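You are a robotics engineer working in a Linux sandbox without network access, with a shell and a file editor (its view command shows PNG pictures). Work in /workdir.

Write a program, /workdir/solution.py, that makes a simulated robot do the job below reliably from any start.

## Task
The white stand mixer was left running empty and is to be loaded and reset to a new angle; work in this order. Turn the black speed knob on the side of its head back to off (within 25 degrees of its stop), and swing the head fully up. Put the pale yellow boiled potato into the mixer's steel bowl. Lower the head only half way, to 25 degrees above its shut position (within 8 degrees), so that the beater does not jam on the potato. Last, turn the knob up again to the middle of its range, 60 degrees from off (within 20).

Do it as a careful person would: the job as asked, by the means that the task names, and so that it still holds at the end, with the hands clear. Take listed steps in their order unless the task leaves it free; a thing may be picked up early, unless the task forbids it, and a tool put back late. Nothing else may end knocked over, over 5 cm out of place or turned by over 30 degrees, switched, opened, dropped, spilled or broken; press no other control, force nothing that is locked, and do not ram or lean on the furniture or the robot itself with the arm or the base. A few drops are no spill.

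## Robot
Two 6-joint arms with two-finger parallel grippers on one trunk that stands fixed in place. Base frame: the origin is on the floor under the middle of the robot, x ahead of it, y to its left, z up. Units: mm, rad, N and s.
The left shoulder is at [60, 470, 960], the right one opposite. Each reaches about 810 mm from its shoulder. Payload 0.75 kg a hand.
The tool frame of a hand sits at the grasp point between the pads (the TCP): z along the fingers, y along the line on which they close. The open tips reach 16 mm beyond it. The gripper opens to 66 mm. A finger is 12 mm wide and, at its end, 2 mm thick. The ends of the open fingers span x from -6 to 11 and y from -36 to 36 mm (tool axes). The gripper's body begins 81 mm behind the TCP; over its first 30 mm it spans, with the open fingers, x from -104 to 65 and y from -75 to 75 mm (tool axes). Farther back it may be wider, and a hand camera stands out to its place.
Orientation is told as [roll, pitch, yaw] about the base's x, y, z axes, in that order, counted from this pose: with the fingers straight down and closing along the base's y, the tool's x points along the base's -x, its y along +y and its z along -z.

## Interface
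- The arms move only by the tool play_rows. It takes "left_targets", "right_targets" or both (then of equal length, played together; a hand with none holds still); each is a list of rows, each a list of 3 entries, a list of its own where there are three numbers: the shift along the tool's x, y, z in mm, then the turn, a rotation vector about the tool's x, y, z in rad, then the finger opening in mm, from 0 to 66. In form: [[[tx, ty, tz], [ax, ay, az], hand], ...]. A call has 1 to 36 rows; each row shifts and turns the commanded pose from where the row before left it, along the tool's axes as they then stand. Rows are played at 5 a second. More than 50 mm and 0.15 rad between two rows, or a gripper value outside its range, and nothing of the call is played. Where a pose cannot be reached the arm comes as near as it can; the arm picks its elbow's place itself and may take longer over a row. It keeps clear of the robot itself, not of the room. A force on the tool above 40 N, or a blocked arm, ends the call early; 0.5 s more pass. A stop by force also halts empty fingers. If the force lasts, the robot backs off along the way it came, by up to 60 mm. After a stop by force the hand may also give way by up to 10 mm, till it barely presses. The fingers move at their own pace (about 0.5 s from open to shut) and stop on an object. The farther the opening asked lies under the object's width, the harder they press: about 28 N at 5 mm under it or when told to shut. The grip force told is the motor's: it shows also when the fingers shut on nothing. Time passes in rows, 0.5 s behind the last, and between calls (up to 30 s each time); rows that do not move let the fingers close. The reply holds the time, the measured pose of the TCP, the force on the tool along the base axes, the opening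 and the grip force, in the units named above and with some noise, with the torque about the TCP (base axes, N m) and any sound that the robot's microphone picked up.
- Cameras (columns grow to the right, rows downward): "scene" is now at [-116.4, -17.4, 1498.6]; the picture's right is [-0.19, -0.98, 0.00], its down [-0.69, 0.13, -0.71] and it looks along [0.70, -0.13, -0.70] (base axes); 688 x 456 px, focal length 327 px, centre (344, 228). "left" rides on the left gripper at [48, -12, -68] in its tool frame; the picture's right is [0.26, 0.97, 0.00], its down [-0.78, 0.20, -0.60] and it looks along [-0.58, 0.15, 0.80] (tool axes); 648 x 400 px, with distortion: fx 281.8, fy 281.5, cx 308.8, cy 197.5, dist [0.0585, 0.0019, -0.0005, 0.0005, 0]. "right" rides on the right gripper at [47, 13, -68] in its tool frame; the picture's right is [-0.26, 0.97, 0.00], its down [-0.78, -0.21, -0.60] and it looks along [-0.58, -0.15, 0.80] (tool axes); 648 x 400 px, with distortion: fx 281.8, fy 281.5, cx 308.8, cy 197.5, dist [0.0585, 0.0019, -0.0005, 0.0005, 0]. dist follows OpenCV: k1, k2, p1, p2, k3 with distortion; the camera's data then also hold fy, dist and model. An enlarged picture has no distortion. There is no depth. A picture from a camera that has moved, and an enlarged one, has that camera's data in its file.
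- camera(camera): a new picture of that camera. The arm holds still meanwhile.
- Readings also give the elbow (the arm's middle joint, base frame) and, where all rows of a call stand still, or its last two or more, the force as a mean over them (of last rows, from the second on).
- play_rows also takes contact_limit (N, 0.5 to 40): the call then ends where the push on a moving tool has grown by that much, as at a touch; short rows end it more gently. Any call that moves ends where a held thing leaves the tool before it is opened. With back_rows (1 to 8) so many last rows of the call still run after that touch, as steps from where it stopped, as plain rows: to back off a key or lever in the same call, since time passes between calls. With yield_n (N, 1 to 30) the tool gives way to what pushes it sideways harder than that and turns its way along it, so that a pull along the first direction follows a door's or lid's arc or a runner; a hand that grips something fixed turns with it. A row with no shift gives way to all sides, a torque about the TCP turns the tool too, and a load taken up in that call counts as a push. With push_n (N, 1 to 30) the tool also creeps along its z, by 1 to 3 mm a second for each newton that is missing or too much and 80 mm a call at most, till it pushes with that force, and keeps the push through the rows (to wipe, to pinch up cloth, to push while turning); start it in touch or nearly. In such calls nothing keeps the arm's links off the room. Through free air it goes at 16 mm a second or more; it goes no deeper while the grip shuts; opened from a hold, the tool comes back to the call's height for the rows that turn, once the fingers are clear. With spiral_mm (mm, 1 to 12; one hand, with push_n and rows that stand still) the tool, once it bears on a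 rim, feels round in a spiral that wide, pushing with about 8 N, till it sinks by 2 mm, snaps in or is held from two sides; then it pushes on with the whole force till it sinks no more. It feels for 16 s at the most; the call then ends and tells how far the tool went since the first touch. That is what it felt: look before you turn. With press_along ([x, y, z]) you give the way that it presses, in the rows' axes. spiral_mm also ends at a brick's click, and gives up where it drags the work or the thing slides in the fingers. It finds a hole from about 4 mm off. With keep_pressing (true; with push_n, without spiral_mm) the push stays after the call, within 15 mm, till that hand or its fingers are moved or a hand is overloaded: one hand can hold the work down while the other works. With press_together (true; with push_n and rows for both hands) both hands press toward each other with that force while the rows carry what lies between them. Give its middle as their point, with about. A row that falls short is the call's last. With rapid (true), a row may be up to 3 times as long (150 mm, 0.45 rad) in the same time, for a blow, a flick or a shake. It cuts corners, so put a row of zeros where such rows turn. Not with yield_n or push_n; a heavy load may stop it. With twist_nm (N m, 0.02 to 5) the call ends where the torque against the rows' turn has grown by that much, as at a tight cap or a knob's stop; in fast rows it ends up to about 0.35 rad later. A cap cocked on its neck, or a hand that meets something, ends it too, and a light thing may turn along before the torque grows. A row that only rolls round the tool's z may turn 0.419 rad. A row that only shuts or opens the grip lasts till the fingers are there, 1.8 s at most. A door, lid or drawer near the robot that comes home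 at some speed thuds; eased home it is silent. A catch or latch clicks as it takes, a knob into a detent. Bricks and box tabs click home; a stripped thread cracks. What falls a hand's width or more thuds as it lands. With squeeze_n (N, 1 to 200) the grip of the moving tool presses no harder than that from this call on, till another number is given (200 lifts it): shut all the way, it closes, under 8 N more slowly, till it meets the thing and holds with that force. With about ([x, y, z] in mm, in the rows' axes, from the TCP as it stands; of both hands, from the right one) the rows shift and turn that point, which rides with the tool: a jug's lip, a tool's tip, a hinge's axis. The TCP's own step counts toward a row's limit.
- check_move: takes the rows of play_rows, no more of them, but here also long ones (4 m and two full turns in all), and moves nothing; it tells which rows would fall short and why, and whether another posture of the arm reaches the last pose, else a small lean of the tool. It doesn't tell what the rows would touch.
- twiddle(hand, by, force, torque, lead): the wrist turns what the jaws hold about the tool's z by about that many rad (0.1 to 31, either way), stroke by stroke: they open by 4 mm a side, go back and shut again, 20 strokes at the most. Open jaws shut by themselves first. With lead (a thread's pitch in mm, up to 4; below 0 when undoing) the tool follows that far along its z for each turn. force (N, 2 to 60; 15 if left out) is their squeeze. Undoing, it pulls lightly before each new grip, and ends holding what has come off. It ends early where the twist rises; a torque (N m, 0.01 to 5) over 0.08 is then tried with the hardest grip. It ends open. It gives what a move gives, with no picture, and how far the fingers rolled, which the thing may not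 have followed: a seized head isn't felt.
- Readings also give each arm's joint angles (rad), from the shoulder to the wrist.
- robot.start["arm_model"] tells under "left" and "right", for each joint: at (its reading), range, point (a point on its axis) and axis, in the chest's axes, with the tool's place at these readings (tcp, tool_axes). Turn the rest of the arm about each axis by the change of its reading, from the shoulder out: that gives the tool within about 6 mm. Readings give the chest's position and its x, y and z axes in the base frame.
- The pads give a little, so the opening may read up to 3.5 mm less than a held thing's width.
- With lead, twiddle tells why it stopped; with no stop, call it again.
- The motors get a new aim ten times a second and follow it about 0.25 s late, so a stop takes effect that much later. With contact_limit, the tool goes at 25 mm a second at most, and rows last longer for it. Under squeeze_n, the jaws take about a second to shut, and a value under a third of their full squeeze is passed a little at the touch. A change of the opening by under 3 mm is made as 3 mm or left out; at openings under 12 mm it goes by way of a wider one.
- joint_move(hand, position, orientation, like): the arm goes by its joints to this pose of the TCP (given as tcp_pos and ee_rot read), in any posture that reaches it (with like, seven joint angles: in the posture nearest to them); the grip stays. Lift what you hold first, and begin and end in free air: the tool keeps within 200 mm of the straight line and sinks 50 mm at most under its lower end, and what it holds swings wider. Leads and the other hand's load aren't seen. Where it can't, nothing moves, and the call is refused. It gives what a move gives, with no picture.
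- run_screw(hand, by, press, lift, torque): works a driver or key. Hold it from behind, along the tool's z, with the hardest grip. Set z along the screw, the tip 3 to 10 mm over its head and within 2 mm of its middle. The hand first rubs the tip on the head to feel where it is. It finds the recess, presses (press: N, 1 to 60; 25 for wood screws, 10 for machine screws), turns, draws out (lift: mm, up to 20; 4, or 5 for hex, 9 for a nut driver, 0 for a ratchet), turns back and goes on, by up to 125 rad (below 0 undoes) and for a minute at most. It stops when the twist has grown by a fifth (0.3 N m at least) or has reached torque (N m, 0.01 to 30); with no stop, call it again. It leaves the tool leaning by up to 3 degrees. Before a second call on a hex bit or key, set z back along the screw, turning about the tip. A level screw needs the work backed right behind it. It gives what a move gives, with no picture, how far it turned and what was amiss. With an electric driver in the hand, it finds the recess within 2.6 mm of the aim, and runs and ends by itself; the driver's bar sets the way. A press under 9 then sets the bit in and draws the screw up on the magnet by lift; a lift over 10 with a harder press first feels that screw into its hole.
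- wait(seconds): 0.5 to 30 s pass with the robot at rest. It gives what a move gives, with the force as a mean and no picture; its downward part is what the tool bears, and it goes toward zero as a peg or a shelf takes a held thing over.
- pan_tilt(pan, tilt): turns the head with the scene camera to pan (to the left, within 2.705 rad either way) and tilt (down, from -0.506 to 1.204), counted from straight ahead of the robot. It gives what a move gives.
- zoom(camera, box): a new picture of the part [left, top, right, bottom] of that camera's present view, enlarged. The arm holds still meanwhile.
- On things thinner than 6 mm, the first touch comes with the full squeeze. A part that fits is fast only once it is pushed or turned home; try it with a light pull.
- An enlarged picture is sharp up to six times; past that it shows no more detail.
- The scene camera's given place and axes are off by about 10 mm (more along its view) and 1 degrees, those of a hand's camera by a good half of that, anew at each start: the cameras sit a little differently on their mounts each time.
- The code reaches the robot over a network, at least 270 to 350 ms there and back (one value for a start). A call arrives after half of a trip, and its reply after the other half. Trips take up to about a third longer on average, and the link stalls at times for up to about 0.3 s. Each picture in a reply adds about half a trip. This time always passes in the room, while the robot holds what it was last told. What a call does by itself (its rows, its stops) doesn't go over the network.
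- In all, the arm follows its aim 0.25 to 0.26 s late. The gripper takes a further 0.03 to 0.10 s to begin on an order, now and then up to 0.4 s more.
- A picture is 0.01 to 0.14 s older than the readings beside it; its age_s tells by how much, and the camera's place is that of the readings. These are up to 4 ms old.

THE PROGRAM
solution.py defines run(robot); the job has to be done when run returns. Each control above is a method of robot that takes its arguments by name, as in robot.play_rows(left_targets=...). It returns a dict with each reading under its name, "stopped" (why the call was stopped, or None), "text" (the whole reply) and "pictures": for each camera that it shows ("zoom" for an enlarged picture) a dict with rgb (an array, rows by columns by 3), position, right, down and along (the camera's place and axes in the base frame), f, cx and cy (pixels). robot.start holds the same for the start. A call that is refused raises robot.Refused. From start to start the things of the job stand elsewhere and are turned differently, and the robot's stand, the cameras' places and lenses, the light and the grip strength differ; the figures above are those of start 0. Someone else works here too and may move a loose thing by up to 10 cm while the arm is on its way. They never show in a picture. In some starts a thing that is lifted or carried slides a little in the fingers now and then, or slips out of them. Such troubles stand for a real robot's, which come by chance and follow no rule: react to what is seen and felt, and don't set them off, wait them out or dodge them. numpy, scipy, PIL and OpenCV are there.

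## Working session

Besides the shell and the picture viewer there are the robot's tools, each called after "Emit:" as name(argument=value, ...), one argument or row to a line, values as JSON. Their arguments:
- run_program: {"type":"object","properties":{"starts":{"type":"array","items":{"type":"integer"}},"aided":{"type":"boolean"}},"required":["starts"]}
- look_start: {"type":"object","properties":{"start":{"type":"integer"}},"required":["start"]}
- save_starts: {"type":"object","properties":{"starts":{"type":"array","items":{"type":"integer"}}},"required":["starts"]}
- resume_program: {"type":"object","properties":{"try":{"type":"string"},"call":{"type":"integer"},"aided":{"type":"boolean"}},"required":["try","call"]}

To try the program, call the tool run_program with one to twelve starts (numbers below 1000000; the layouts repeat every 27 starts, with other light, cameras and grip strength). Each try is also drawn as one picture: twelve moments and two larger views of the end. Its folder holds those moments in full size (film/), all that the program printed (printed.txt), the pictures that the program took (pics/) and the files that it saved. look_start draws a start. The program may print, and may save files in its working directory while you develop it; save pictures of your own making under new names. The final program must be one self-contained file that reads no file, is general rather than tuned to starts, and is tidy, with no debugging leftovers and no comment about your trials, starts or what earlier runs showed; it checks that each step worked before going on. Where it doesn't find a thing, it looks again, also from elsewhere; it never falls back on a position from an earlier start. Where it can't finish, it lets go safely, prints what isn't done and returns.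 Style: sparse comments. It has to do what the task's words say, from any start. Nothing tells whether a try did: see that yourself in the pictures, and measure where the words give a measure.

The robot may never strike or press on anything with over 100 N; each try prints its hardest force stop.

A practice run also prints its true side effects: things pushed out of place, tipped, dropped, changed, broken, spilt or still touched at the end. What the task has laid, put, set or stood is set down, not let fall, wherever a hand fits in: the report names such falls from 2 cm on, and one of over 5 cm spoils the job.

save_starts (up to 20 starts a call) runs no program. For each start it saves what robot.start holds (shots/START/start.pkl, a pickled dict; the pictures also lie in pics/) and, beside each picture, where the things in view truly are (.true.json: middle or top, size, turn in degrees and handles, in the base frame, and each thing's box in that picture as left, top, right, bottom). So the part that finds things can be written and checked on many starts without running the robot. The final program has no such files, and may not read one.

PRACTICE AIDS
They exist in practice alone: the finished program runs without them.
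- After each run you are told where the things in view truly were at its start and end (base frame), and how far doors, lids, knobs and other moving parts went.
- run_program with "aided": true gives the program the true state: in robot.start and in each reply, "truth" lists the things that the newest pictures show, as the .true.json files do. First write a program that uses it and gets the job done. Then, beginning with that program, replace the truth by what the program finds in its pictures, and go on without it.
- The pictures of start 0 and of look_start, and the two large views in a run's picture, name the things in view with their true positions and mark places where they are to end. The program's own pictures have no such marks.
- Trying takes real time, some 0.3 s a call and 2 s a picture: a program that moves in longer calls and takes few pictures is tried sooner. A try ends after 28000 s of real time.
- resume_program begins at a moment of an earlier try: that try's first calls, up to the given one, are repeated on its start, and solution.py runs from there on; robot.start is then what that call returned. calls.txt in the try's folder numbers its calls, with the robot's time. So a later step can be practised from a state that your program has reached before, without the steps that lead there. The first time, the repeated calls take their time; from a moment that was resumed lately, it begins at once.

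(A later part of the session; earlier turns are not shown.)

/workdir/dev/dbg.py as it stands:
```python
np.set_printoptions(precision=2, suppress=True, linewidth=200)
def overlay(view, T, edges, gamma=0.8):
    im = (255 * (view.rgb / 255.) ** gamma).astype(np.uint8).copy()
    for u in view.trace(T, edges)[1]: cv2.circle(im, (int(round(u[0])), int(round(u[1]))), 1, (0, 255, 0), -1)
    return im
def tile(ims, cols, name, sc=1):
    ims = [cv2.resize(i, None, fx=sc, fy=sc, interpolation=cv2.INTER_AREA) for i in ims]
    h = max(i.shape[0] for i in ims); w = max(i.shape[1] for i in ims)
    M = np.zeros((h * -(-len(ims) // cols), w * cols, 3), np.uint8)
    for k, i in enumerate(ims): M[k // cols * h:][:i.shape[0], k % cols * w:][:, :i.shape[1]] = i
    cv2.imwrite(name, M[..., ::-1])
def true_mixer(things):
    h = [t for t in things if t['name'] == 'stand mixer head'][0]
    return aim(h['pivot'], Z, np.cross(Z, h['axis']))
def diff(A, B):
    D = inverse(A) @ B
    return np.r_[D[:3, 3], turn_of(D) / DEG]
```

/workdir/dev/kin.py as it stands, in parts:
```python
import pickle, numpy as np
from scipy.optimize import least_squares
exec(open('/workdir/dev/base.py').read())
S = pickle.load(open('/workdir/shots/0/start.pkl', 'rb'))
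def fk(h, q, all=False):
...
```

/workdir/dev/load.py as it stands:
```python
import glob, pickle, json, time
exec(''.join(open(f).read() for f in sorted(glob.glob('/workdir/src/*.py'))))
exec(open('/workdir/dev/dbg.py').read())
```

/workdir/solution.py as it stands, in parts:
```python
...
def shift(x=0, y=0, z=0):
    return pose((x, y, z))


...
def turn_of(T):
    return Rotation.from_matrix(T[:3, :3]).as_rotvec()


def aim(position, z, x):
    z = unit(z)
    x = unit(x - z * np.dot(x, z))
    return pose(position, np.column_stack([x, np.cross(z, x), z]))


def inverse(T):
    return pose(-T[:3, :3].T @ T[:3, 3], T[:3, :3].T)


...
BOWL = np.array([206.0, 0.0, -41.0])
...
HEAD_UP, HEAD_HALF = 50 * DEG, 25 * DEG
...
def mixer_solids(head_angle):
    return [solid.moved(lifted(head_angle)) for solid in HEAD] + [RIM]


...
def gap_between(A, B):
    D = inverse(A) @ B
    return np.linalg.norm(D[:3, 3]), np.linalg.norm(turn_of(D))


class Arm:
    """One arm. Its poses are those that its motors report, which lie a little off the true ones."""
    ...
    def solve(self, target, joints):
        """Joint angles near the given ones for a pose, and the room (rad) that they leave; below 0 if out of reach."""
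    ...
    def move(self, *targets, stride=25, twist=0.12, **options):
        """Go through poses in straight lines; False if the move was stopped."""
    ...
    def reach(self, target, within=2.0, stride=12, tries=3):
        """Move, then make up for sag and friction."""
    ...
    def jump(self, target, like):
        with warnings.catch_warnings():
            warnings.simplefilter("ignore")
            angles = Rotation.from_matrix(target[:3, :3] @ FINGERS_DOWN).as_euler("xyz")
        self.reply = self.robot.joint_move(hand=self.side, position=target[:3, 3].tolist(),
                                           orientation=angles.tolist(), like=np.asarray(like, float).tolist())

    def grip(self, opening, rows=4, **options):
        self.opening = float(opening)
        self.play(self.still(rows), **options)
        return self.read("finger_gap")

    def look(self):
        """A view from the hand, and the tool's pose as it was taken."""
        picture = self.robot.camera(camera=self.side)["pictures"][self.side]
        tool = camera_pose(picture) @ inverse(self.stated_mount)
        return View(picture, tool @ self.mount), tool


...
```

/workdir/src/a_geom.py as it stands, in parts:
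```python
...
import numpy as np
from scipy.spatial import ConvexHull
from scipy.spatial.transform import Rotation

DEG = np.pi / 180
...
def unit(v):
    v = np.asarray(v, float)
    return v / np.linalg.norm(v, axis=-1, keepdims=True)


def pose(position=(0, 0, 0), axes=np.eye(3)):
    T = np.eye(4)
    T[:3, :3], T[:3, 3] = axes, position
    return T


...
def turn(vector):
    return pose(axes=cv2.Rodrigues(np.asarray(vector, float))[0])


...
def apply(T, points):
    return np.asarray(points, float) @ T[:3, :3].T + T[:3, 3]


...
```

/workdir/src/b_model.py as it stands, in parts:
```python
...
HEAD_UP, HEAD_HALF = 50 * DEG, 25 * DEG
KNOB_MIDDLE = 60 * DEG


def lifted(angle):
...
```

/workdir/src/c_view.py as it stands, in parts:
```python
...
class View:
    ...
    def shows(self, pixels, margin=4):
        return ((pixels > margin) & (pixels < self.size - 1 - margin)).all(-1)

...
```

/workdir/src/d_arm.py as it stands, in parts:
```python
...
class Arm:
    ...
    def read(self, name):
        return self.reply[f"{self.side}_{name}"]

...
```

View /workdir/tmp/m.png

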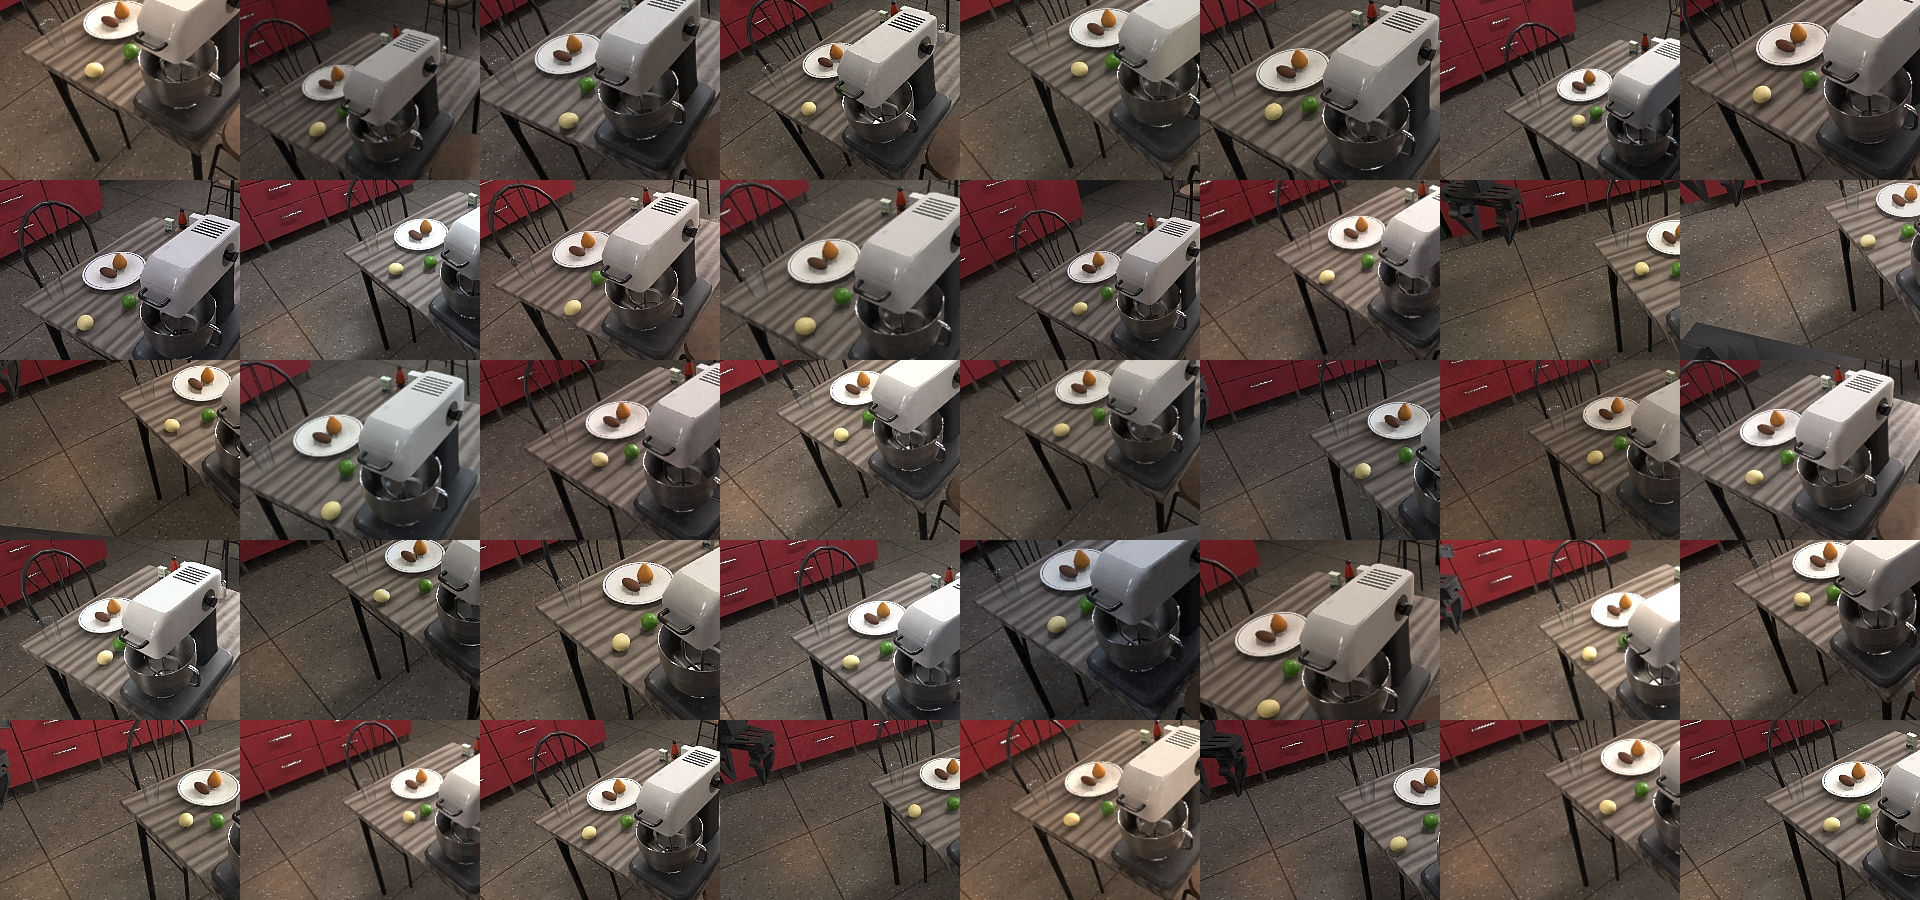

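```bash
cd /workdir; python3 - <<'EOF'
s=open('src/a_geom.py').read()
s=s.replace("from scipy.spatial import ConvexHull\n","from scipy.optimize import least_squares\nfrom scipy.spatial import ConvexHull\n")
open('src/a_geom.py','w').write(s)
s=open('src/b_model.py').read()
s=s.replace("KNOB_MIDDLE = 60 * DEG\n","KNOB_MIDDLE = 60 * DEG\nPOTATO_RADII = np.array([25.0, 28.5, 21.5])\n")
open('src/b_model.py','w').write(s)
EOF
cat > src/c_wpotato.py <<'EOF'
def yellow_blobs(view):
    """The outlines (pixels) of pale yellow patches."""
    red, green, blue = np.moveaxis(np.log(view.image ** 2 + 0.015), 2, 0)
    warm, yellow = red - green, 2 * green - red - blue
    yellow = yellow - np.median(yellow[np.abs(red - blue) < 0.6])
    mask = (yellow > 0.15) & (warm > -0.12) & (warm < 0.3) & (green > np.log(0.13))
    mask = cv2.morphologyEx(mask.astype(np.uint8), cv2.MORPH_OPEN, np.ones((5, 5), np.uint8))
    contours = cv2.findContours(mask, cv2.RETR_EXTERNAL, cv2.CHAIN_APPROX_NONE)[0]
    return [c[:, 0].astype(float) for c in contours if len(c) > 24]


def fit_potato(view, rim, height, doubt):
    """The pose of a lying potato with this outline, and the share of the outline that fits."""
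    rays = view.rays(rim)
    way = unit(rays.mean(0))
    spread = np.median(np.arccos(np.clip(rays @ way, -1, 1)))
    pixel = 1 / view.focal[0] / spread

    def miss(x):
        squash = turn(x[3] * Z)[:3, :3] / POTATO_RADII
        off = np.linalg.norm(np.cross((x[:3] - view.eye) @ squash, unit(rays @ squash)), axis=1)
        return (off - 1) / (0.025 + 0.6 * pixel)

    def cost(x):
        return np.r_[np.arctan(miss(x)) * np.sqrt(8 / len(rim)), (x[2] - height) / doubt]

    start = view.eye + way * POTATO_RADII.mean() / np.sin(spread)
    x = min((least_squares(cost, np.r_[start, yaw], x_scale=(5, 5, 5, 1), max_nfev=40) for yaw in (0, 1, 2)),
            key=lambda fit: fit.cost).x
    return pose(x[:3]) @ turn(x[3] * Z), float(np.mean(np.abs(miss(x)) < 1.5))


def find_potato(view, height, doubt, near, within):
    """The potato's pose if it lies at about that height and within that far of a point, else None."""
    found = []
    for rim in yellow_blobs(view):
        way = unit(view.rays(rim).mean(0))
        rim = rim[view.shows(rim, 1)]
        if len(rim) < 24 or np.linalg.norm(np.cross(near - view.eye, way)) > within:
            continue
        T, share = fit_potato(view, rim, height, doubt)
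        if share > 0.6 and abs(T[2, 3] - height) < 3 * doubt and np.linalg.norm(T[:3, 3] - near) < within:
            found.append((share, T))
    return max(found, key=lambda item: item[0], default=(0, None))[1]


EOF
cat > dev/t5.py <<'EOF'
exec(open('/workdir/dev/load.py').read())
for s in range(40):
    d=pickle.load(open(f'/workdir/shots/{s}/start.pkl','rb')); th=json.load(open(f'/workdir/shots/{s}/pics/000_scene.true.json'))['things']
    p=[t for t in th if 'potato' in t['name']][0]; M=true_mixer(th); v=View(d['pictures']['scene']); t=time.time()
    o=[]
    for rim in yellow_blobs(v):
        T,sh=fit_potato(v,rim,781,15); o.append((len(rim),round(sh,2),T[:3,3].round().tolist()))
    T=find_potato(v,781,15,apply(M,(150,0,-211)),700)
    print(s,None if T is None else (T[:3,3]-p['centre']).round(),'%.1f'%(time.time()-t),o)
EOF
python3 dev/t5.py
```

```text
0 [ 13. -12.   3.] 0.1 [(50, 0.92, [700.0, 217.0, 784.0]), (59, 0.14, [3563.0, -725.0, 783.0])]
1 [-16.   7.   4.] 0.4 [(45, 1.0, [631.0, 244.0, 785.0]), (201, 0.0, [3651.0, 2007.0, 781.0]), (118, 0.0, [4741.0, -9612.0, 781.0]), (183, 0.0, [2359.0, 764.0, 781.0]), (185, 0.01, [4579.0, -6618.0, 781.0]), (266, 0.0, [2458.0, -1931.0, 781.0]), (53, 0.0, [6248.0, -571.0, 781.0])]
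2 [29.  0.  1.] 0.2 [(52, 1.0, [609.0, 141.0, 782.0]), (60, 0.08, [3677.0, -690.0, 781.0]), (76, 0.08, [5683.0, 2544.0, 783.0]), (224, 0.0, [2430.0, 748.0, 781.0])]
3 [-29. -24.  -1.] 0.5 [(44, 1.0, [582.0, 277.0, 780.0]), (49, 0.12, [3288.0, -720.0, 783.0]), (231, 0.0, [2457.0, 1526.0, 781.0]), (69, 0.1, [4584.0, 1979.0, 781.0]), (130, 0.0, [4586.0, 1576.0, 781.0]), (59, 0.0, [4906.0, -385.0, 781.0]), (210, 0.0, [1562.0, -2461.0, 781.0]), (310, 0.0, [1551.0, -1239.0, 781.0])]
4 [13. -0.  3.] 0.2 [(46, 1.0, [703.0, 253.0, 784.0]), (25, 0.6, [1281.0, -45.0, 780.0]), (63, 0.13, [3479.0, -634.0, 774.0])]
5 [13. 18.  4.] 0.3 [(54, 0.98, [726.0, 203.0, 785.0]), (33, 0.85, [1265.0, -103.0, 778.0]), (67, 0.1, [3463.0, -663.0, 782.0]), (138, 0.04, [5541.0, 2782.0, 781.0]), (135, 0.0, [3434.0, -4440.0, 781.0]), (152, 0.0, [3675.0, -3352.0, 781.0]), (238, 0.0, [2493.0, 795.0, 781.0])]
6 [36.  8.  1.] 0.4 [(37, 1.0, [718.0, 153.0, 782.0]), (44, 0.07, [4207.0, -919.0, 781.0]), (27, 0.15, [5259.0, 4470.0, 779.0]), (37, 0.24, [5028.0, 3622.0, 783.0]), (199, 0.0, [2358.0, 1509.0, 781.0]), (155, 0.0, [2451.0, 773.0, 781.0]), (193, 0.0, [1888.0, -2759.0, 781.0]), (291, 0.0, [1670.0, -1376.0, 781.0]), (53, 0.0, [4073.0, -378.0, 781.0])]
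7 [-23. -23.  -1.] 0.2 [(53, 0.96, [663.0, 196.0, 780.0]), (38, 0.76, [1193.0, -142.0, 779.0]), (68, 0.12, [3249.0, -747.0, 781.0]), (47, 0.49, [4353.0, 2259.0, 783.0])]
8 [13.  5. -2.] 0.4 [(45, 1.0, [667.0, 222.0, 779.0]), (30, 0.77, [1257.0, -113.0, 780.0]), (53, 0.06, [3729.0, -764.0, 781.0]), (231, 0.0, [4821.0, 2961.0, 781.0]), (74, 0.05, [5525.0, 2035.0, 783.0]), (124, 0.01, [5738.0, 1872.0, 783.0]), (201, 0.0, [2014.0, -2762.0, 781.0]), (315, 0.0, [2198.0, -1633.0, 781.0]), (62, 0.0, [4446.0, -424.0, 781.0])]
9 [-13.   1.  -2.] 0.4 [(38, 0.84, [671.0, 210.0, 779.0]), (50, 0.1, [3266.0, -748.0, 782.0]), (63, 0.08, [3560.0, 2976.0, 778.0]), (122, 0.06, [4647.0, 4773.0, 781.0]), (334, 0.0, [2124.0, 792.0, 781.0]), (375, 0.0, [2061.0, -1616.0, 781.0]), (60, 0.0, [5444.0, -519.0, 781.0])]
10 [32.  2.  2.] 0.4 [(47, 1.0, [596.0, 199.0, 783.0]), (50, 0.12, [3654.0, -680.0, 783.0]), (199, 0.0, [3126.0, 1710.0, 781.0]), (72, 0.08, [5989.0, 2517.0, 781.0]), (63, 0.05, [6225.0, 2142.0, 784.0]), (76, 0.0, [6320.0, 1654.0, 781.0]), (39, 0.08, [7282.0, -10782.0, 782.0]), (30, 0.1, [8100.0, -11426.0, 781.0]), (286, 0.0, [1742.0, -1325.0, 781.0])]
11 [-24. -28.   6.] 0.3 [(56, 1.0, [602.0, 154.0, 787.0]), (41, 0.54, [1208.0, -160.0, 782.0]), (34, 0.38, [3426.0, -866.0, 783.0]), (30, 0.33, [3511.0, -704.0, 782.0]), (375, 0.0, [2620.0, 1151.0, 781.0]), (104, 0.0, [2684.0, -3590.0, 781.0])]
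12 [ 2. -7. -2.] 0.5 [(40, 1.0, [659.0, 176.0, 779.0]), (26, 0.81, [1248.0, -124.0, 782.0]), (43, 0.12, [3447.0, -668.0, 782.0]), (204, 0.0, [2501.0, 1433.0, 781.0]), (59, 0.08, [5177.0, 2121.0, 782.0]), (102, 0.0, [5431.0, 1647.0, 782.0]), (64, 0.0, [3905.0, -8101.0, 781.0]), (196, 0.0, [1434.0, -2095.0, 781.0]), (50, 0.0, [4596.0, -411.0, 781.0]), (264, 0.0, [1446.0, -1100.0, 781.0])]
13 [54. 37.  3.] 0.3 [(41, 1.0, [700.0, 258.0, 784.0]), (49, 0.06, [3907.0, -784.0, 782.0]), (61, 0.0, [6245.0, 3094.0, 781.0]), (55, 0.0, [13238.0, -11658.0, 781.0]), (213, 0.0, [1785.0, -1542.0, 781.0]), (77, 0.0, [2905.0, -1808.0, 781.0]), (40, 0.0, [9063.0, -4724.0, 781.0]), (40, 0.0, [6524.0, -3042.0, 781.0])]
14 [ -9. -15.  -2.] 0.6 [(41, 1.0, [680.0, 264.0, 779.0]), (25, 0.72, [1184.0, -49.0, 781.0]), (64, 0.11, [3166.0, -632.0, 782.0]), (79, 0.09, [2379.0, 4000.0, 784.0]), (27, 0.26, [4468.0, 4942.0, 780.0]), (174, 0.0, [2879.0, 1384.0, 781.0]), (60, 0.05, [5172.0, 2012.0, 780.0]), (109, 0.0, [4815.0, 1397.0, 781.0]), (137, 0.03, [5167.0, 5495.0, 782.0]), (111, 0.0, [5644.0, -3013.0, 781.0]), (31, 0.16, [8145.0, -1847.0, 783.0]), (74, 0.0, [6007.0, -583.0, 781.0])]
15 [21. 28. -3.] 0.1 [(39, 1.0, [654.0, 307.0, 778.0]), (61, 0.11, [3706.0, -561.0, 781.0])]
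16 [16.  5.  4.] 0.2 [(30, 0.8, [555.0, 1231.0, 781.0]), (43, 0.98, [635.0, 241.0, 785.0]), (61, 0.07, [3931.0, -908.0, 783.0])]
17 [  3. -15.   1.] 0.4 [(56, 1.0, [557.0, 115.0, 782.0]), (34, 0.62, [1212.0, -140.0, 782.0]), (57, 0.09, [3485.0, -791.0, 779.0]), (301, 0.0, [2731.0, 743.0, 781.0]), (225, 0.0, [2066.0, -3166.0, 781.0]), (328, 0.0, [1831.0, -1390.0, 781.0]), (61, 0.0, [4540.0, -305.0, 781.0])]
18 [ 7.  5. -3.] 0.6 [(45, 0.91, [705.0, 188.0, 778.0]), (28, 0.75, [1221.0, -122.0, 780.0]), (57, 0.11, [3467.0, -696.0, 780.0]), (25, 0.48, [5077.0, 3201.0, 781.0]), (39, 0.23, [4965.0, 2923.0, 782.0]), (25, 0.48, [5176.0, 2220.0, 776.0]), (29, 0.24, [5496.0, 2033.0, 783.0]), (152, 0.0, [3615.0, 1846.0, 781.0]), (39, 0.18, [5648.0, 1891.0, 783.0]), (40, 0.15, [5902.0, 1720.0, 785.0]), (85, 0.05, [6393.0, 1557.0, 781.0]), (45, 0.09, [6382.0, -7468.0, 784.0]), (236, 0.0, [2384.0, -2071.0, 781.0]), (25, 0.08, [9655.0, -5045.0, 781.0])]
19 [-21. -17.   0.] 0.2 [(42, 1.0, [616.0, 228.0, 781.0]), (49, 0.14, [3198.0, -631.0, 782.0]), (50, 0.06, [5104.0, 1686.0, 783.0]), (278, 0.0, [1953.0, 955.0, 781.0])]
20 [-15.  -3.   1.] 0.2 [(44, 1.0, [650.0, 213.0, 782.0]), (28, 0.79, [1193.0, -121.0, 780.0]), (52, 0.1, [3348.0, -740.0, 782.0]), (337, 0.01, [4493.0, 2442.0, 781.0])]
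21 [13. 12.  1.] 0.6 [(47, 1.0, [606.0, 255.0, 782.0]), (32, 0.81, [1231.0, -75.0, 782.0]), (64, 0.06, [3473.0, -636.0, 781.0]), (144, 0.01, [4130.0, 3327.0, 781.0]), (29, 0.28, [5423.0, 5962.0, 778.0]), (26, 0.19, [5786.0, 5894.0, 785.0]), (26, 0.31, [5548.0, 5537.0, 783.0]), (196, 0.0, [3088.0, 1807.0, 781.0]), (165, 0.0, [2589.0, 851.0, 781.0]), (127, 0.03, [6395.0, 6689.0, 782.0]), (262, 0.0, [1947.0, -1193.0, 781.0]), (25, 0.12, [10387.0, -2333.0, 782.0]), (70, 0.0, [5960.0, -462.0, 781.0])]
22 [ 3. 10.  6.] 0.5 [(45, 1.0, [682.0, 205.0, 787.0]), (52, 0.13, [3552.0, -625.0, 780.0]), (195, 0.0, [2147.0, 1200.0, 781.0]), (62, 0.05, [5460.0, 2087.0, 779.0]), (108, 0.0, [4365.0, 1264.0, 781.0]), (90, 0.0, [4352.0, -4036.0, 781.0]), (43, 0.07, [8335.0, -7051.0, 784.0]), (61, 0.03, [10335.0, -7206.0, 783.0]), (197, 0.0, [2105.0, -1258.0, 781.0]), (30, 0.07, [11924.0, -1127.0, 781.0])]
23 [24. 24. -2.] 0.4 [(47, 1.0, [673.0, 211.0, 779.0]), (51, 0.12, [3469.0, -746.0, 782.0]), (61, 0.1, [3593.0, -7146.0, 777.0]), (203, 0.0, [1563.0, -2372.0, 781.0]), (360, 0.0, [2059.0, 752.0, 781.0]), (295, 0.0, [2129.0, -1482.0, 781.0]), (64, 0.0, [4285.0, -463.0, 781.0])]
24 [-20.  -2.  -1.] 0.5 [(43, 0.79, [640.0, 197.0, 780.0]), (46, 0.2, [3104.0, -664.0, 779.0]), (241, 0.0, [3376.0, 2217.0, 781.0]), (71, 0.1, [4740.0, 2006.0, 779.0]), (119, 0.03, [5346.0, 1573.0, 780.0]), (223, 0.0, [3028.0, -4244.0, 781.0]), (303, 0.0, [2148.0, -1665.0, 781.0]), (61, 0.0, [5422.0, -513.0, 781.0])]
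25 [32.  9.  1.] 0.2 [(43, 0.91, [701.0, 240.0, 782.0]), (33, 0.94, [1271.0, -129.0, 782.0]), (63, 0.1, [3895.0, -718.0, 779.0]), (29, 0.48, [4758.0, 3447.0, 780.0])]
26 [33. 10.  0.] 0.2 [(52, 0.98, [630.0, 197.0, 781.0]), (31, 0.71, [1256.0, -75.0, 780.0]), (68, 0.06, [3366.0, -740.0, 782.0])]
27 [15. 14. -4.] 0.4 [(42, 0.98, [702.0, 243.0, 777.0]), (52, 0.1, [3727.0, -773.0, 777.0]), (45, 0.09, [4770.0, 3940.0, 779.0]), (34, 0.18, [5459.0, 3754.0, 780.0]), (204, 0.0, [3441.0, 1775.0, 781.0]), (171, 0.0, [2390.0, 724.0, 781.0]), (368, 0.0, [1770.0, -1318.0, 781.0]), (62, 0.0, [5786.0, -572.0, 781.0])]
28 [-25.   7.  -4.] 0.1 [(51, 1.0, [622.0, 244.0, 777.0]), (61, 0.15, [3318.0, -608.0, 784.0])]
29 [-10.  19.   7.] 0.6 [(60, 0.98, [570.0, 160.0, 788.0]), (37, 0.76, [1232.0, -98.0, 782.0]), (56, 0.07, [3457.0, -692.0, 782.0]), (38, 0.29, [5293.0, 2380.0, 777.0]), (69, 0.07, [5396.0, 2162.0, 782.0]), (27, 0.48, [5952.0, 2717.0, 774.0]), (37, 0.22, [6283.0, 2174.0, 784.0]), (64, 0.03, [6799.0, 1802.0, 780.0]), (37, 0.08, [7239.0, -7067.0, 782.0]), (33, 0.12, [7434.0, -6596.0, 781.0]), (80, 0.0, [3587.0, -2794.0, 781.0]), (28, 0.11, [10066.0, -686.0, 783.0]), (46, 0.0, [12542.0, -8076.0, 781.0])]
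30 [ -2. -20.  -2.] 0.6 [(40, 0.82, [609.0, 281.0, 779.0]), (49, 0.14, [3430.0, -747.0, 782.0]), (26, 0.42, [4048.0, 4732.0, 777.0]), (42, 0.1, [5756.0, 2356.0, 781.0]), (163, 0.0, [2656.0, 1544.0, 781.0]), (30, 0.17, [5636.0, 1969.0, 783.0]), (154, 0.01, [4279.0, 4549.0, 782.0]), (60, 0.03, [5970.0, 1520.0, 783.0]), (329, 0.0, [1891.0, -1242.0, 781.0]), (44, 0.0, [7337.0, -533.0, 781.0])]
31 [26. -4.  2.] 0.1 [(44, 1.0, [716.0, 249.0, 783.0]), (59, 0.15, [3409.0, -737.0, 783.0])]
32 [31. 11.  1.] 0.5 [(45, 0.87, [744.0, 196.0, 782.0]), (30, 0.77, [1258.0, -105.0, 779.0]), (59, 0.08, [3539.0, -745.0, 786.0]), (69, 0.06, [4230.0, 3155.0, 787.0]), (32, 0.25, [5214.0, 5463.0, 782.0]), (191, 0.0, [2352.0, 1376.0, 781.0]), (161, 0.0, [2389.0, 741.0, 781.0]), (114, 0.0, [4297.0, 4440.0, 781.0]), (251, 0.0, [2196.0, -1335.0, 781.0]), (28, 0.11, [10101.0, -2347.0, 784.0]), (69, 0.0, [5548.0, -552.0, 781.0])]
33 [16.  3. -4.] 0.5 [(33, 0.97, [698.0, 148.0, 777.0]), (27, 0.26, [3421.0, -766.0, 780.0]), (167, 0.0, [2368.0, 1286.0, 781.0]), (53, 0.06, [5749.0, 2047.0, 782.0]), (49, 0.08, [6152.0, 1957.0, 781.0]), (109, 0.0, [5726.0, 7524.0, 781.0]), (59, 0.0, [5955.0, 1426.0, 782.0]), (34, 0.15, [6365.0, -7669.0, 778.0]), (337, 0.0, [1687.0, -1281.0, 781.0]), (32, 0.0, [8143.0, -997.0, 781.0])]
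34 [ 3.  4. -0.] 0.4 [(42, 1.0, [689.0, 223.0, 781.0]), (47, 0.11, [3688.0, -691.0, 781.0]), (215, 0.0, [2239.0, 1237.0, 781.0]), (169, 0.0, [2747.0, 918.0, 781.0]), (212, 0.0, [1517.0, -2288.0, 781.0]), (291, 0.0, [1580.0, -1323.0, 781.0]), (55, 0.0, [5094.0, -543.0, 781.0])]
35 [ 5. 11.  1.] 0.6 [(41, 0.98, [659.0, 228.0, 782.0]), (56, 0.16, [3376.0, -776.0, 782.0]), (48, 0.17, [2738.0, 4350.0, 784.0]), (75, 0.11, [3140.0, 4707.0, 783.0]), (25, 0.36, [4400.0, 6160.0, 781.0]), (87, 0.07, [4273.0, 3120.0, 780.0]), (38, 0.21, [4297.0, 6349.0, 777.0]), (26, 0.15, [5088.0, 5196.0, 787.0]), (166, 0.0, [2336.0, 1175.0, 781.0]), (148, 0.0, [2845.0, 824.0, 781.0]), (223, 0.0, [1999.0, -1210.0, 781.0]), (65, 0.0, [5386.0, -516.0, 781.0])]
36 [ -5. -21.  -0.] 0.3 [(44, 1.0, [679.0, 188.0, 781.0]), (30, 0.83, [1213.0, -133.0, 780.0]), (28, 0.32, [3370.0, -805.0, 783.0]), (26, 0.35, [3507.0, -674.0, 780.0])]
37 [-19. -13.  -6.] 0.5 [(46, 0.98, [545.0, 184.0, 775.0]), (64, 0.14, [3077.0, -734.0, 780.0]), (184, 0.02, [4183.0, 1835.0, 781.0]), (59, 0.07, [5500.0, 1944.0, 781.0]), (114, 0.02, [5020.0, 1216.0, 781.0]), (151, 0.0, [3374.0, 3490.0, 781.0]), (30, 0.13, [7600.0, -1763.0, 779.0]), (162, 0.0, [2673.0, -1411.0, 781.0]), (73, 0.0, [5718.0, -577.0, 781.0])]
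38 [3. 7. 4.] 0.2 [(31, 0.74, [582.0, 1108.0, 781.0]), (47, 1.0, [629.0, 189.0, 785.0]), (32, 0.78, [1217.0, -102.0, 780.0]), (64, 0.09, [3255.0, -677.0, 781.0]), (30, 0.13, [5592.0, 2196.0, 781.0])]
39 [30.  6. -3.] 0.5 [(42, 0.95, [687.0, 189.0, 778.0]), (57, 0.11, [3547.0, -767.0, 780.0]), (210, 0.0, [2147.0, 1121.0, 781.0]), (66, 0.03, [6197.0, 2400.0, 779.0]), (117, 0.0, [4639.0, 1267.0, 781.0]), (385, 0.0, [1703.0, -1279.0, 781.0]), (26, 0.12, [10341.0, -2370.0, 783.0]), (66, 0.0, [4755.0, -351.0, 781.0])]
```

```bash
cd /workdir; cat > dev/e6.py <<'EOF'
import pickle
np.set_printoptions(precision=2, suppress=True, linewidth=200)
def run(robot):
    now = robot.start; robot.start = pickle.load(open('/workdir/shots/2/start.pkl', 'rb'))
    R = Arm(robot, 'right'); L = Arm(robot, 'left'); R.reply = L.reply = now
    M = aim((626, -216, 992), Z, np.array([-1., 1, 0]))
    R.grip(66); R.move(R.tool @ shift(z=-60)); R.jump(R.home, R.home_joints)
    P = find_potato(View(robot.start['pictures']['scene']), 781, 15, apply(M, (150, 0, -211)), 700); print(P[:3, 3])
    HOLD = np.array([4, 0, 6.])
    way = unit((P[:3, 3] - (60, 470, 0)) * (1, 1, 0)); t = 40 * DEG
    G = lambda P, out: aim(P[:3, 3], way * np.sin(t) - Z * np.cos(t), -Z) @ pose(-HOLD) @ shift(z=-out)
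    q, room = L.solve(G(P, 150), L.joints); print(q, room)
    L.jump(G(P, 150), q)
    def seep(P, within):
        v, tool = L.look(); im = v.rgb.copy()
        for rim in yellow_blobs(v):
            im[rim[:, 1].astype(int), rim[:, 0].astype(int)] = (255, 0, 0)
        Q = find_potato(v, P[2, 3], 30, P[:3, 3], within)
        LOG.append(im)
        if Q is None: print('none'); return P
        print('potato', Q[:3, 3], turn_of(Q) / DEG, 'in tool', apply(inverse(tool), Q[:3, 3])); return Q
    P = seep(P, 150)
    L.reach(G(P, 90)); P = seep(P, 50)
    L.reach(G(P, 45)); P = seep(P, 50)
    L.reach(G(P, 0), stride=8); st('in', L); seep(P, 50)
    L.grip(0, rows=8, squeeze_n=5); st('grip', L); seep(P, 50)
    L.move(shift(z=60) @ L.tool, stride=10); st('up', L); seep(pose(apply(L.tool, HOLD)), 50)
    L.move(shift(z=150) @ L.tool); st('up', L)
    B = lambda c, tilt: M @ aim(c, (-np.sin(tilt), 0, -np.cos(tilt)), -Z) @ pose(-HOLD)
    L.move(B((420, -100, 20), 80 * DEG), B((400, 0, 10), 80 * DEG)); st('front', L)
    S = mixer_solids(HEAD_UP)
    M = see(L, S, M, BOWL, 40, 'front')
    L.reach(B((330, 0, 5), 80 * DEG)); st('front', L)
    M = see(L, S, M, BOWL, 15, 'front')
    L.reach(B((240, 0, -8), 80 * DEG), stride=10); st('over', L)
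    see(L, S, M, BOWL, 15, 'over')
    L.grip(66); st('rel', L); print(L.reply['text'])
    L.move(B((400, 0, 10), 80 * DEG))
    LOG.append(robot.zoom(camera='scene', box=[215, 100, 425, 320])['pictures']['zoom']['rgb'])
    tile(LOG, 3, 'log.png', 0.8)
EOF
cat src/*.py dev/dbg.py dev/e6.py > solution.py
```

```text
(no output)
```

Emit:
resume_program(
  try="005_start2",
  call=43,
  aided=true,
)

```text
start 2: the program crashed; ended at 82 s after 5 calls; force stops 0; side effects: none; picture: runs/008_start2/film.png
truly, at the start (base frame, mm): stand mixer speed dial middle [539.0, -232.0, 1048.0], turned to 60.0 degrees (shut 0.0, open 120.0); stand mixer head middle [538.0, -128.0, 1046.0], turned to -0.0 degrees (shut 0.0, open 50.0); boiled potato middle [580.0, 141.0, 781.0], turned -20.0 degrees; mixer bowl middle [468.0, -84.0, 876.0], turned -135.0 degrees
truly, at the end (base frame, mm): stand mixer speed dial middle [581.0, -274.0, 1066.0], turned to 0.0 degrees (shut 0.0, open 120.0); stand mixer head middle [598.0, -187.0, 1122.0], turned to 50.0 degrees (shut 0.0, open 50.0); boiled potato middle [580.0, 141.0, 781.0], turned -20.0 degrees; mixer bowl middle [469.0, -82.0, 876.0], turned -135.0 degrees; green lime middle [714.0, 78.0, 786.0], turned 135.0 degrees; stand mixer beater middle [479.0, -66.0, 1084.0], turned to 10210.7 degrees (shut 0.0, open 180.0); stand mixer middle [531.0, -119.0, 872.0], turned -136.0 degrees; table glass middle [827.0, 332.0, 807.0], turned 135.0 degrees; fried kibbeh middle [901.0, 154.0, 786.0], turned 135.0 degrees; lunch plate middle [926.0, 130.0, 770.0], turned -127.0 degrees; chicken croquette middle [948.0, 110.0, 804.0], turned 163.0 degrees
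truly, parts that move: stand mixer speed dial turns from 0 (shut) to 120 (open) degrees: 60 at the start, 0 to 60 on the way, 0 at the end; stand mixer head turns from 0 (shut) to 50 (open) degrees: -0 at the start, -0 to 50 on the way, 50 at the end; stand mixer beater turns from 0 (shut) to 180 (open) degrees: 10210.7 at the start, 10210.7 to 10210.7 on the way, 10210.7 at the end
[609.3  141.5  782.01]
[ 0.54  0.36  0.    1.78  0.    0.3  -0.  ] 0.30217861951046115
Traceback (most recent call last):
  File "solution.py", line 574, in run
    P = seep(P, 150)
  File "solution.py", line 571, in seep
    LOG.append(im)
    ^^^
NameError: name 'LOG' is not defined
```

```bash
cd /workdir; head -9 dev/e3.py >> dev/dbg.py; tail -12 dev/dbg.py; cat src/*.py dev/dbg.py dev/e6.py > solution.py; cat runs/008_start2/calls.txt | tail -8
```

```text
def diff(A, B):
    D = inverse(A) @ B
    return np.r_[D[:3, 3], turn_of(D) / DEG]
LOG = []
def st(tag, A):
    r = A.reply; h = A.side
    print(tag, 't', r['time'], 'F', r[h + '_ft_force'], 'T', r[h + '_wrist_torque'], 'gap', r[h + '_finger_gap'], r[h + '_finger_force'], 'q', np.round(A.joints, 2), 'stop', r['stopped'], [l for l in r['text'].split('\n') if 'sound' in l or 'hear' in l])
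def see(A, solids, T, about, doubt, tag):
    v, tool = A.look()
    T2, sup = measure(v, tool, A.opening, solids, T, about, doubt)
    print(tag, 'support %.2f' % sup, 'moved', apply(inverse(T) @ T2, about) - about, diff(T, T2)[3:], 'tool in model', apply(inverse(T2), tool[:3, 3]))
    LOG.append(overlay(v, T2, outline_for(v, solids, 3, [f.moved(tool) for f in finger_solids(A.opening)])(T2)))
41 66.3 s camera
42 68.3 s play_rows
43 70.6 s play_rows
44 72.6 s play_rows
45 74.5 s play_rows
46 78.7 s joint_move
47 81.6 s joint_move
48 82.0 s camera
```

Emit:
resume_program(
  try="005_start2",
  call=43,
  aided=true,
)

```text
start 2: the program crashed; ended at 109 s after 22 calls; force stops 0; side effects: boiled1 is still touched; picture: runs/009_start2/film.png
truly, at the start (base frame, mm): stand mixer speed dial middle [539.0, -232.0, 1048.0], turned to 60.0 degrees (shut 0.0, open 120.0); stand mixer head middle [538.0, -128.0, 1046.0], turned to -0.0 degrees (shut 0.0, open 50.0); boiled potato middle [580.0, 141.0, 781.0], turned -20.0 degrees; mixer bowl middle [468.0, -84.0, 876.0], turned -135.0 degrees
truly, at the end (base frame, mm): stand mixer speed dial middle [581.0, -274.0, 1066.0], turned to 0.0 degrees (shut 0.0, open 120.0); stand mixer head middle [598.0, -187.0, 1122.0], turned to 50.0 degrees (shut 0.0, open 50.0); boiled potato middle [492.0, 147.0, 997.0], turned -23.0 degrees; mixer bowl middle [469.0, -82.0, 876.0], turned -135.0 degrees; stand mixer beater middle [479.0, -66.0, 1084.0], turned to 10210.7 degrees (shut 0.0, open 180.0); green lime middle [714.0, 78.0, 786.0], turned 135.0 degrees; stand mixer middle [531.0, -119.0, 872.0], turned -136.0 degrees; table glass middle [827.0, 332.0, 807.0], turned 135.0 degrees
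truly, parts that move: stand mixer speed dial turns from 0 (shut) to 120 (open) degrees: 60 at the start, 0 to 60 on the way, 0 at the end; stand mixer head turns from 0 (shut) to 50 (open) degrees: -0 at the start, -0 to 50 on the way, 50 at the end; stand mixer beater turns from 0 (shut) to 180 (open) degrees: 10210.7 at the start, 10210.7 to 10210.7 on the way, 10210.7 at the end
[609.3  141.5  782.01]
[ 0.54  0.36  0.    1.78  0.    0.3  -0.  ] 0.30217861951046115
potato [580.62 148.94 771.04] [  0.     0.   -10.52] in tool [ 29.01  -7.94 145.22]
potato [582.58 153.13 773.81] [0.   0.   4.05] in tool [ 1.31  5.02 92.38]
potato [584.84 151.98 774.51] [ 0.    0.   -0.39] in tool [-0.22  0.04 50.45]
in t 95.9 F [0.1, 0.8, 5.3] T [0.0, 0.14, 0.05] gap 66.0 0.0 q [ 0.55  0.79  0.    1.48 -0.04  0.17  0.05] stop None []
potato [587.65 153.62 775.71] [  0.     0.   122.43] in tool [2.58 1.48 5.51]
grip t 100.0 F [-6.7, 3.0, 4.7] T [0.01, -0.19, -0.04] gap 53.0 6.8 q [ 0.55  0.8   0.    1.48 -0.02  0.18  0.03] stop None []
potato [588.11 153.39 775.28] [  0.     0.   137.76] in tool [1.17 2.52 5.54]
up t 103.2 F [6.9, -5.6, -9.6] T [-0.2, -0.36, -0.03] gap 52.2 4.8 q [ 0.55  0.72  0.    1.48 -0.01  0.3   0.02] stop None []
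potato [582.88 156.43 808.12] [  0.     0.   -30.44] in tool [-0.3   1.92  5.21]
up t 106.3 F [-1.5, 0.7, -10.3] T [-0.16, -0.39, 0.02] gap 52.2 3.8 q [ 0.55  0.49  0.    1.35 -0.    0.66  0.  ] stop None []
front t 108.0 F [16.0, -8.9, -4.4] T [0.11, 0.3, -0.18] gap 52.2 4.5 q [ 0.61  0.16  0.    1.91  0.6   0.08 -0.62] stop None []
front support 0.70 moved [15.79 -9.65  2.45] [ 3.22 -2.49  2.13] tool in model [ 334.32 -162.22    3.57]
Traceback (most recent call last):
  File "solution.py", line 594, in run
    L.reach(B((330, 0, 5), 80 * DEG)); st('front', L)
            ~^^^^^^^^^^^^^^^^^^^^^^^
  File "solution.py", line 590, in <lambda>
    B = lambda c, tilt: M @ aim(c, (-np.sin(tilt), 0, -np.cos(tilt)), -Z) @ pose(-HOLD)
                        ~~^~~~~~~~~~~~~~~~~~~~~~~~~~~~~~~~~~~~~~~~~~~~~~~
ValueError: matmul: Input operand 0 does not have enough dimensions (has 0, gufunc core with signature (n?,k),(k,m?)->(n?,m?) requires 1)
```

```bash
cd /workdir; echo "    return T2" >> dev/dbg.py; sed -i "s/st('front', L)$/st('front', L); print(L.reply['text'])/" dev/e6.py; cat src/*.py dev/dbg.py dev/e6.py > solution.py; tail -8 runs/009_start2/calls.txt
```

```text
58 96.3 s camera
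59 100.0 s play_rows
60 100.4 s camera
61 103.2 s play_rows
62 103.5 s camera
63 106.3 s play_rows
64 108.0 s play_rows
65 108.3 s camera
```

Emit:
resume_program(
  try="005_start2",
  call=43,
  aided=true,
)

```text
start 2: the program ran to its end; ended at 117 s after 30 calls; force stops 0; side effects: boiled1 on the floor; boiled1 was dropped, not set down; boiled potato was let fall 97 cm into its place; picture: runs/010_start2/film.png
truly, at the start (base frame, mm): stand mixer speed dial middle [539.0, -232.0, 1048.0], turned to 60.0 degrees (shut 0.0, open 120.0); stand mixer head middle [538.0, -128.0, 1046.0], turned to -0.0 degrees (shut 0.0, open 50.0); boiled potato middle [580.0, 141.0, 781.0], turned -20.0 degrees; mixer bowl middle [468.0, -84.0, 876.0], turned -135.0 degrees
truly, at the end (base frame, mm): stand mixer speed dial middle [581.0, -274.0, 1066.0], turned to 0.0 degrees (shut 0.0, open 120.0); stand mixer head middle [598.0, -187.0, 1122.0], turned to 50.0 degrees (shut 0.0, open 50.0); boiled potato middle [538.0, 79.0, 21.0], turned 115.0 degrees; mixer bowl middle [469.0, -82.0, 876.0], turned -135.0 degrees; stand mixer beater middle [479.0, -66.0, 1084.0], turned to 10210.7 degrees (shut 0.0, open 180.0); green lime middle [714.0, 78.0, 786.0], turned 135.0 degrees; stand mixer middle [531.0, -119.0, 872.0], turned -136.0 degrees
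truly, parts that move: stand mixer speed dial turns from 0 (shut) to 120 (open) degrees: 60 at the start, 0 to 60 on the way, 0 at the end; stand mixer head turns from 0 (shut) to 50 (open) degrees: -0 at the start, -0 to 50 on the way, 50 at the end; stand mixer beater turns from 0 (shut) to 180 (open) degrees: 10210.7 at the start, 10210.7 to 10210.7 on the way, 10210.7 at the end
[ 3.25 -2.51  2.07] tool in model [ 332.9  -163.56    4.88]
front t 108.2 F [13.9, -9.1, -4.2] T [0.02, 0.07, -0.16] gap 53.0 5.7 q [ 0.65  0.15  0.    1.94  0.98  0.02 -0.96] stop None []
time: 108.2
left_tcp_pos: [485.3, 141.8, 999.1]
left_ee_rot: [-0.051, -1.042, -0.611]
left_ft_force: [13.9, -9.1, -4.2]
left_wrist_torque: [0.02, 0.07, -0.16]
left_finger_gap: 53.0
left_finger_force: 5.7
left_joint angles: [0.651, 0.15, 0.0, 1.937, 0.983, 0.021, -0.963]
left_elbow: [142.8, 407.0, 1248.0]
left hand out of reach, approached as far as the arm can: row 1 (row 1: the arm can't take that pose from this posture; short by 11.0 mm and 0.017 rad)
right_tcp_pos: [303.0, -469.6, 1154.3]
right_ee_rot: [0.004, 0.023, -0.002]
right_ft_force: [3.7, -0.8, 0.3]
right_wrist_torque: [0.04, -0.06, 0.03]
right_finger_gap: 65.8
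right_finger_force: 0.1
right_joint angles: [0.0, -0.323, 0.0, 1.587, 0.003, 1.901, 0.002]
right_elbow: [21.1, -469.9, 1263.1]
left joints allow a turn about the tool's z of: [2.793, -5.934]
chest position: [0.1, 0.0, 960.0]
chest axes: [[1.0, 0.0, 0.0], [0.0, 1.0, 0.0], [0.0, 0.0, 1.0]]
head pan, tilt: [-0.295, 0.714]
front support 0.66 moved [-12.56   6.34   1.14] [ 0.53  0.79 -1.48] tool in model [ 349.26 -148.14    8.42]
over t 112.2 F [2.7, -2.6, -2.5] T [0.01, 0.3, -0.33] gap 53.0 5.6 q [ 0.66  0.15  0.    1.94  1.    0.02 -0.98] stop None []
over support 0.62 moved [-9.15  2.57 -1.83] [-0.2   0.48 -0.46] tool in model [ 358.64 -144.48   11.82]
rel t 115.1 F [2.6, -3.0, -1.7] T [-0.1, 0.3, -0.25] gap 66.0 0.0 q [ 0.66  0.15  0.    1.94  1.    0.02 -0.98] stop None ['heard: thud']
time: 115.1
left_tcp_pos: [482.5, 137.6, 1001.4]
left_ee_rot: [-0.051, -1.049, -0.618]
left_ft_force: [2.6, -3.0, -1.7]
left_mean force: [3.37, -2.39, -2.33]
left_wrist_torque: [-0.1, 0.3, -0.25]
left_finger_gap: 66.0
left_finger_force: 0.0
left_joint angles: [0.661, 0.147, 0.0, 1.937, 1.0, 0.016, -0.979]
left_elbow: [141.1, 407.0, 1248.1]
right_tcp_pos: [302.6, -469.5, 1154.3]
right_ee_rot: [0.004, 0.021, -0.004]
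right_ft_force: [1.9, -0.1, 1.4]
right_mean force: [2.63, -0.09, 0.6]
right_wrist_torque: [0.02, -0.05, 0.04]
right_finger_gap: 65.8
right_finger_force: 0.0
right_joint angles: [0.0, -0.323, 0.0, 1.587, 0.003, 1.901, 0.002]
right_elbow: [21.1, -469.9, 1263.1]
left joints allow a turn about the tool's z of: [2.967, -5.934]
chest position: [0.1, 0.0, 960.0]
chest axes: [[1.0, 0.0, 0.0], [0.0, 1.0, 0.0], [0.0, 0.0, 1.0]]
head pan, tilt: [-0.295, 0.714]
heard: thud
```

```bash
cd /workdir; python3 - <<'EOF'
s=open('dev/e6.py').read()
s=s.replace("L.move(B((420, -100, 20), 80 * DEG), B((400, 0, 10), 80 * DEG)); st('front', L); print(L.reply['text'])",
"q, room = L.solve(B((400, 0, 10), 80 * DEG), np.array([0.8, -0.2, 0, 2.3, 0, -0.5, 0])); print(q, room); L.jump(B((400, 0, 10), 80 * DEG), q); st('front', L)")
s=s.replace("; print(L.reply['text'])","")
s=s.replace("    L.grip(66); st('rel', L)","    assert gap_between(L.tool, B((240, 0, -8), 80 * DEG))[0] < 10\n    L.grip(66); st('rel', L)")
s=s.replace("80 * DEG","88 * DEG").replace("(330, 0, 5)","(330, 0, 12)").replace("(240, 0, -8)","(245, 0, 8)")
open('dev/e6.py','w').write(s)
EOF
cat src/*.py dev/dbg.py dev/e6.py > solution.py
```

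```text
(no output)
```

Emit:
resume_program(
  try="005_start2",
  call=43,
  aided=true,
)

```text
start 2: the program crashed; ended at 107 s after 21 calls; force stops 0; side effects: boiled1 is still touched; picture: runs/011_start2/film.png
truly, at the start (base frame, mm): stand mixer speed dial middle [539.0, -232.0, 1048.0], turned to 60.0 degrees (shut 0.0, open 120.0); stand mixer head middle [538.0, -128.0, 1046.0], turned to -0.0 degrees (shut 0.0, open 50.0); boiled potato middle [580.0, 141.0, 781.0], turned -20.0 degrees; mixer bowl middle [468.0, -84.0, 876.0], turned -135.0 degrees
truly, at the end (base frame, mm): stand mixer speed dial middle [581.0, -274.0, 1066.0], turned to 0.0 degrees (shut 0.0, open 120.0); stand mixer head middle [598.0, -187.0, 1122.0], turned to 50.0 degrees (shut 0.0, open 50.0); boiled potato middle [576.0, 150.0, 963.0], turned -17.0 degrees; mixer bowl middle [469.0, -82.0, 876.0], turned -135.0 degrees; green lime middle [714.0, 78.0, 786.0], turned 135.0 degrees; stand mixer beater middle [479.0, -66.0, 1084.0], turned to 10210.7 degrees (shut 0.0, open 180.0); stand mixer middle [531.0, -119.0, 872.0], turned -136.0 degrees; table glass middle [827.0, 332.0, 807.0], turned 135.0 degrees; fried kibbeh middle [901.0, 154.0, 786.0], turned 135.0 degrees; lunch plate middle [926.0, 130.0, 770.0], turned -127.0 degrees; chicken croquette middle [948.0, 110.0, 804.0], turned 163.0 degrees
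truly, parts that move: stand mixer speed dial turns from 0 (shut) to 120 (open) degrees: 60 at the start, 0 to 60 on the way, 0 at the end; stand mixer head turns from 0 (shut) to 50 (open) degrees: -0 at the start, -0 to 50 on the way, 50 at the end; stand mixer beater turns from 0 (shut) to 180 (open) degrees: 10210.7 at the start, 10210.7 to 10210.7 on the way, 10210.7 at the end
[609.3  141.5  782.01]
[ 0.54  0.36  0.    1.78  0.    0.3  -0.  ] 0.30217861951046115
potato [580.33 149.2  771.52] [  0.     0.   -10.15] in tool [ 28.65 -10.81 144.75]
potato [581.57 154.1  774.58] [ 0.    0.   10.65] in tool [ 0.23  4.41 91.4 ]
potato [584.04 152.13 774.52] [  -0.     -0.   -178.27] in tool [ 1.06 -0.23 52.35]
in t 96.0 F [-16.4, 11.4, 5.8] T [-0.16, -0.12, -0.02] gap 66.0 0.0 q [ 0.55  0.79  0.    1.48 -0.04  0.17  0.04] stop None []
potato [587.96 153.71 775.59] [  0.     0.   117.38] in tool [0.32 1.21 6.05]
grip t 100.2 F [-13.8, 10.0, 4.5] T [-0.22, -0.29, 0.0] gap 53.0 5.7 q [ 0.55  0.79  0.    1.48 -0.05  0.18  0.05] stop None []
potato [587.98 153.75 775.61] [  0.     0.   131.74] in tool [0.47 2.5  6.05]
up t 103.5 F [0.5, 0.3, -10.8] T [-0.14, -0.35, 0.0] gap 52.2 3.6 q [ 0.55  0.72  0.    1.48 -0.02  0.3   0.02] stop None []
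potato [571.03 155.56 814.83] [  0.     0.   -44.14] in tool [ 3.18 -4.83 -5.72]
up t 106.9 F [-1.3, 0.9, -10.3] T [-0.14, -0.34, 0.02] gap 52.2 4.1 q [ 0.55  0.49  0.    1.34 -0.01  0.66  0.02] stop None []
[ 1.08  0.15  0.    2.31  0.38 -0.89 -0.24] 0.7936804340617138
Traceback (most recent call last):
  File "solution.py", line 592, in run
    q, room = L.solve(B((400, 0, 10), 88 * DEG), np.array([0.8, -0.2, 0, 2.3, 0, -0.5, 0])); print(q, room); L.jump(B((400, 0, 10), 88 * DEG), q); st('front', L)
                                                                                                             ~~~~~~^^^^^^^^^^^^^^^^^^^^^^^^^^^^^^
  File "solution.py", line 509, in jump
    self.reply = self.robot.joint_move(hand=self.side, position=target[:3, 3].tolist(),
                 ~~~~~~~~~~~~~~~~~~~~~^^^^^^^^^^^^^^^^^^^^^^^^^^^^^^^^^^^^^^^^^^^^^^^^^
Refused: it found no way there; nothing moved
```

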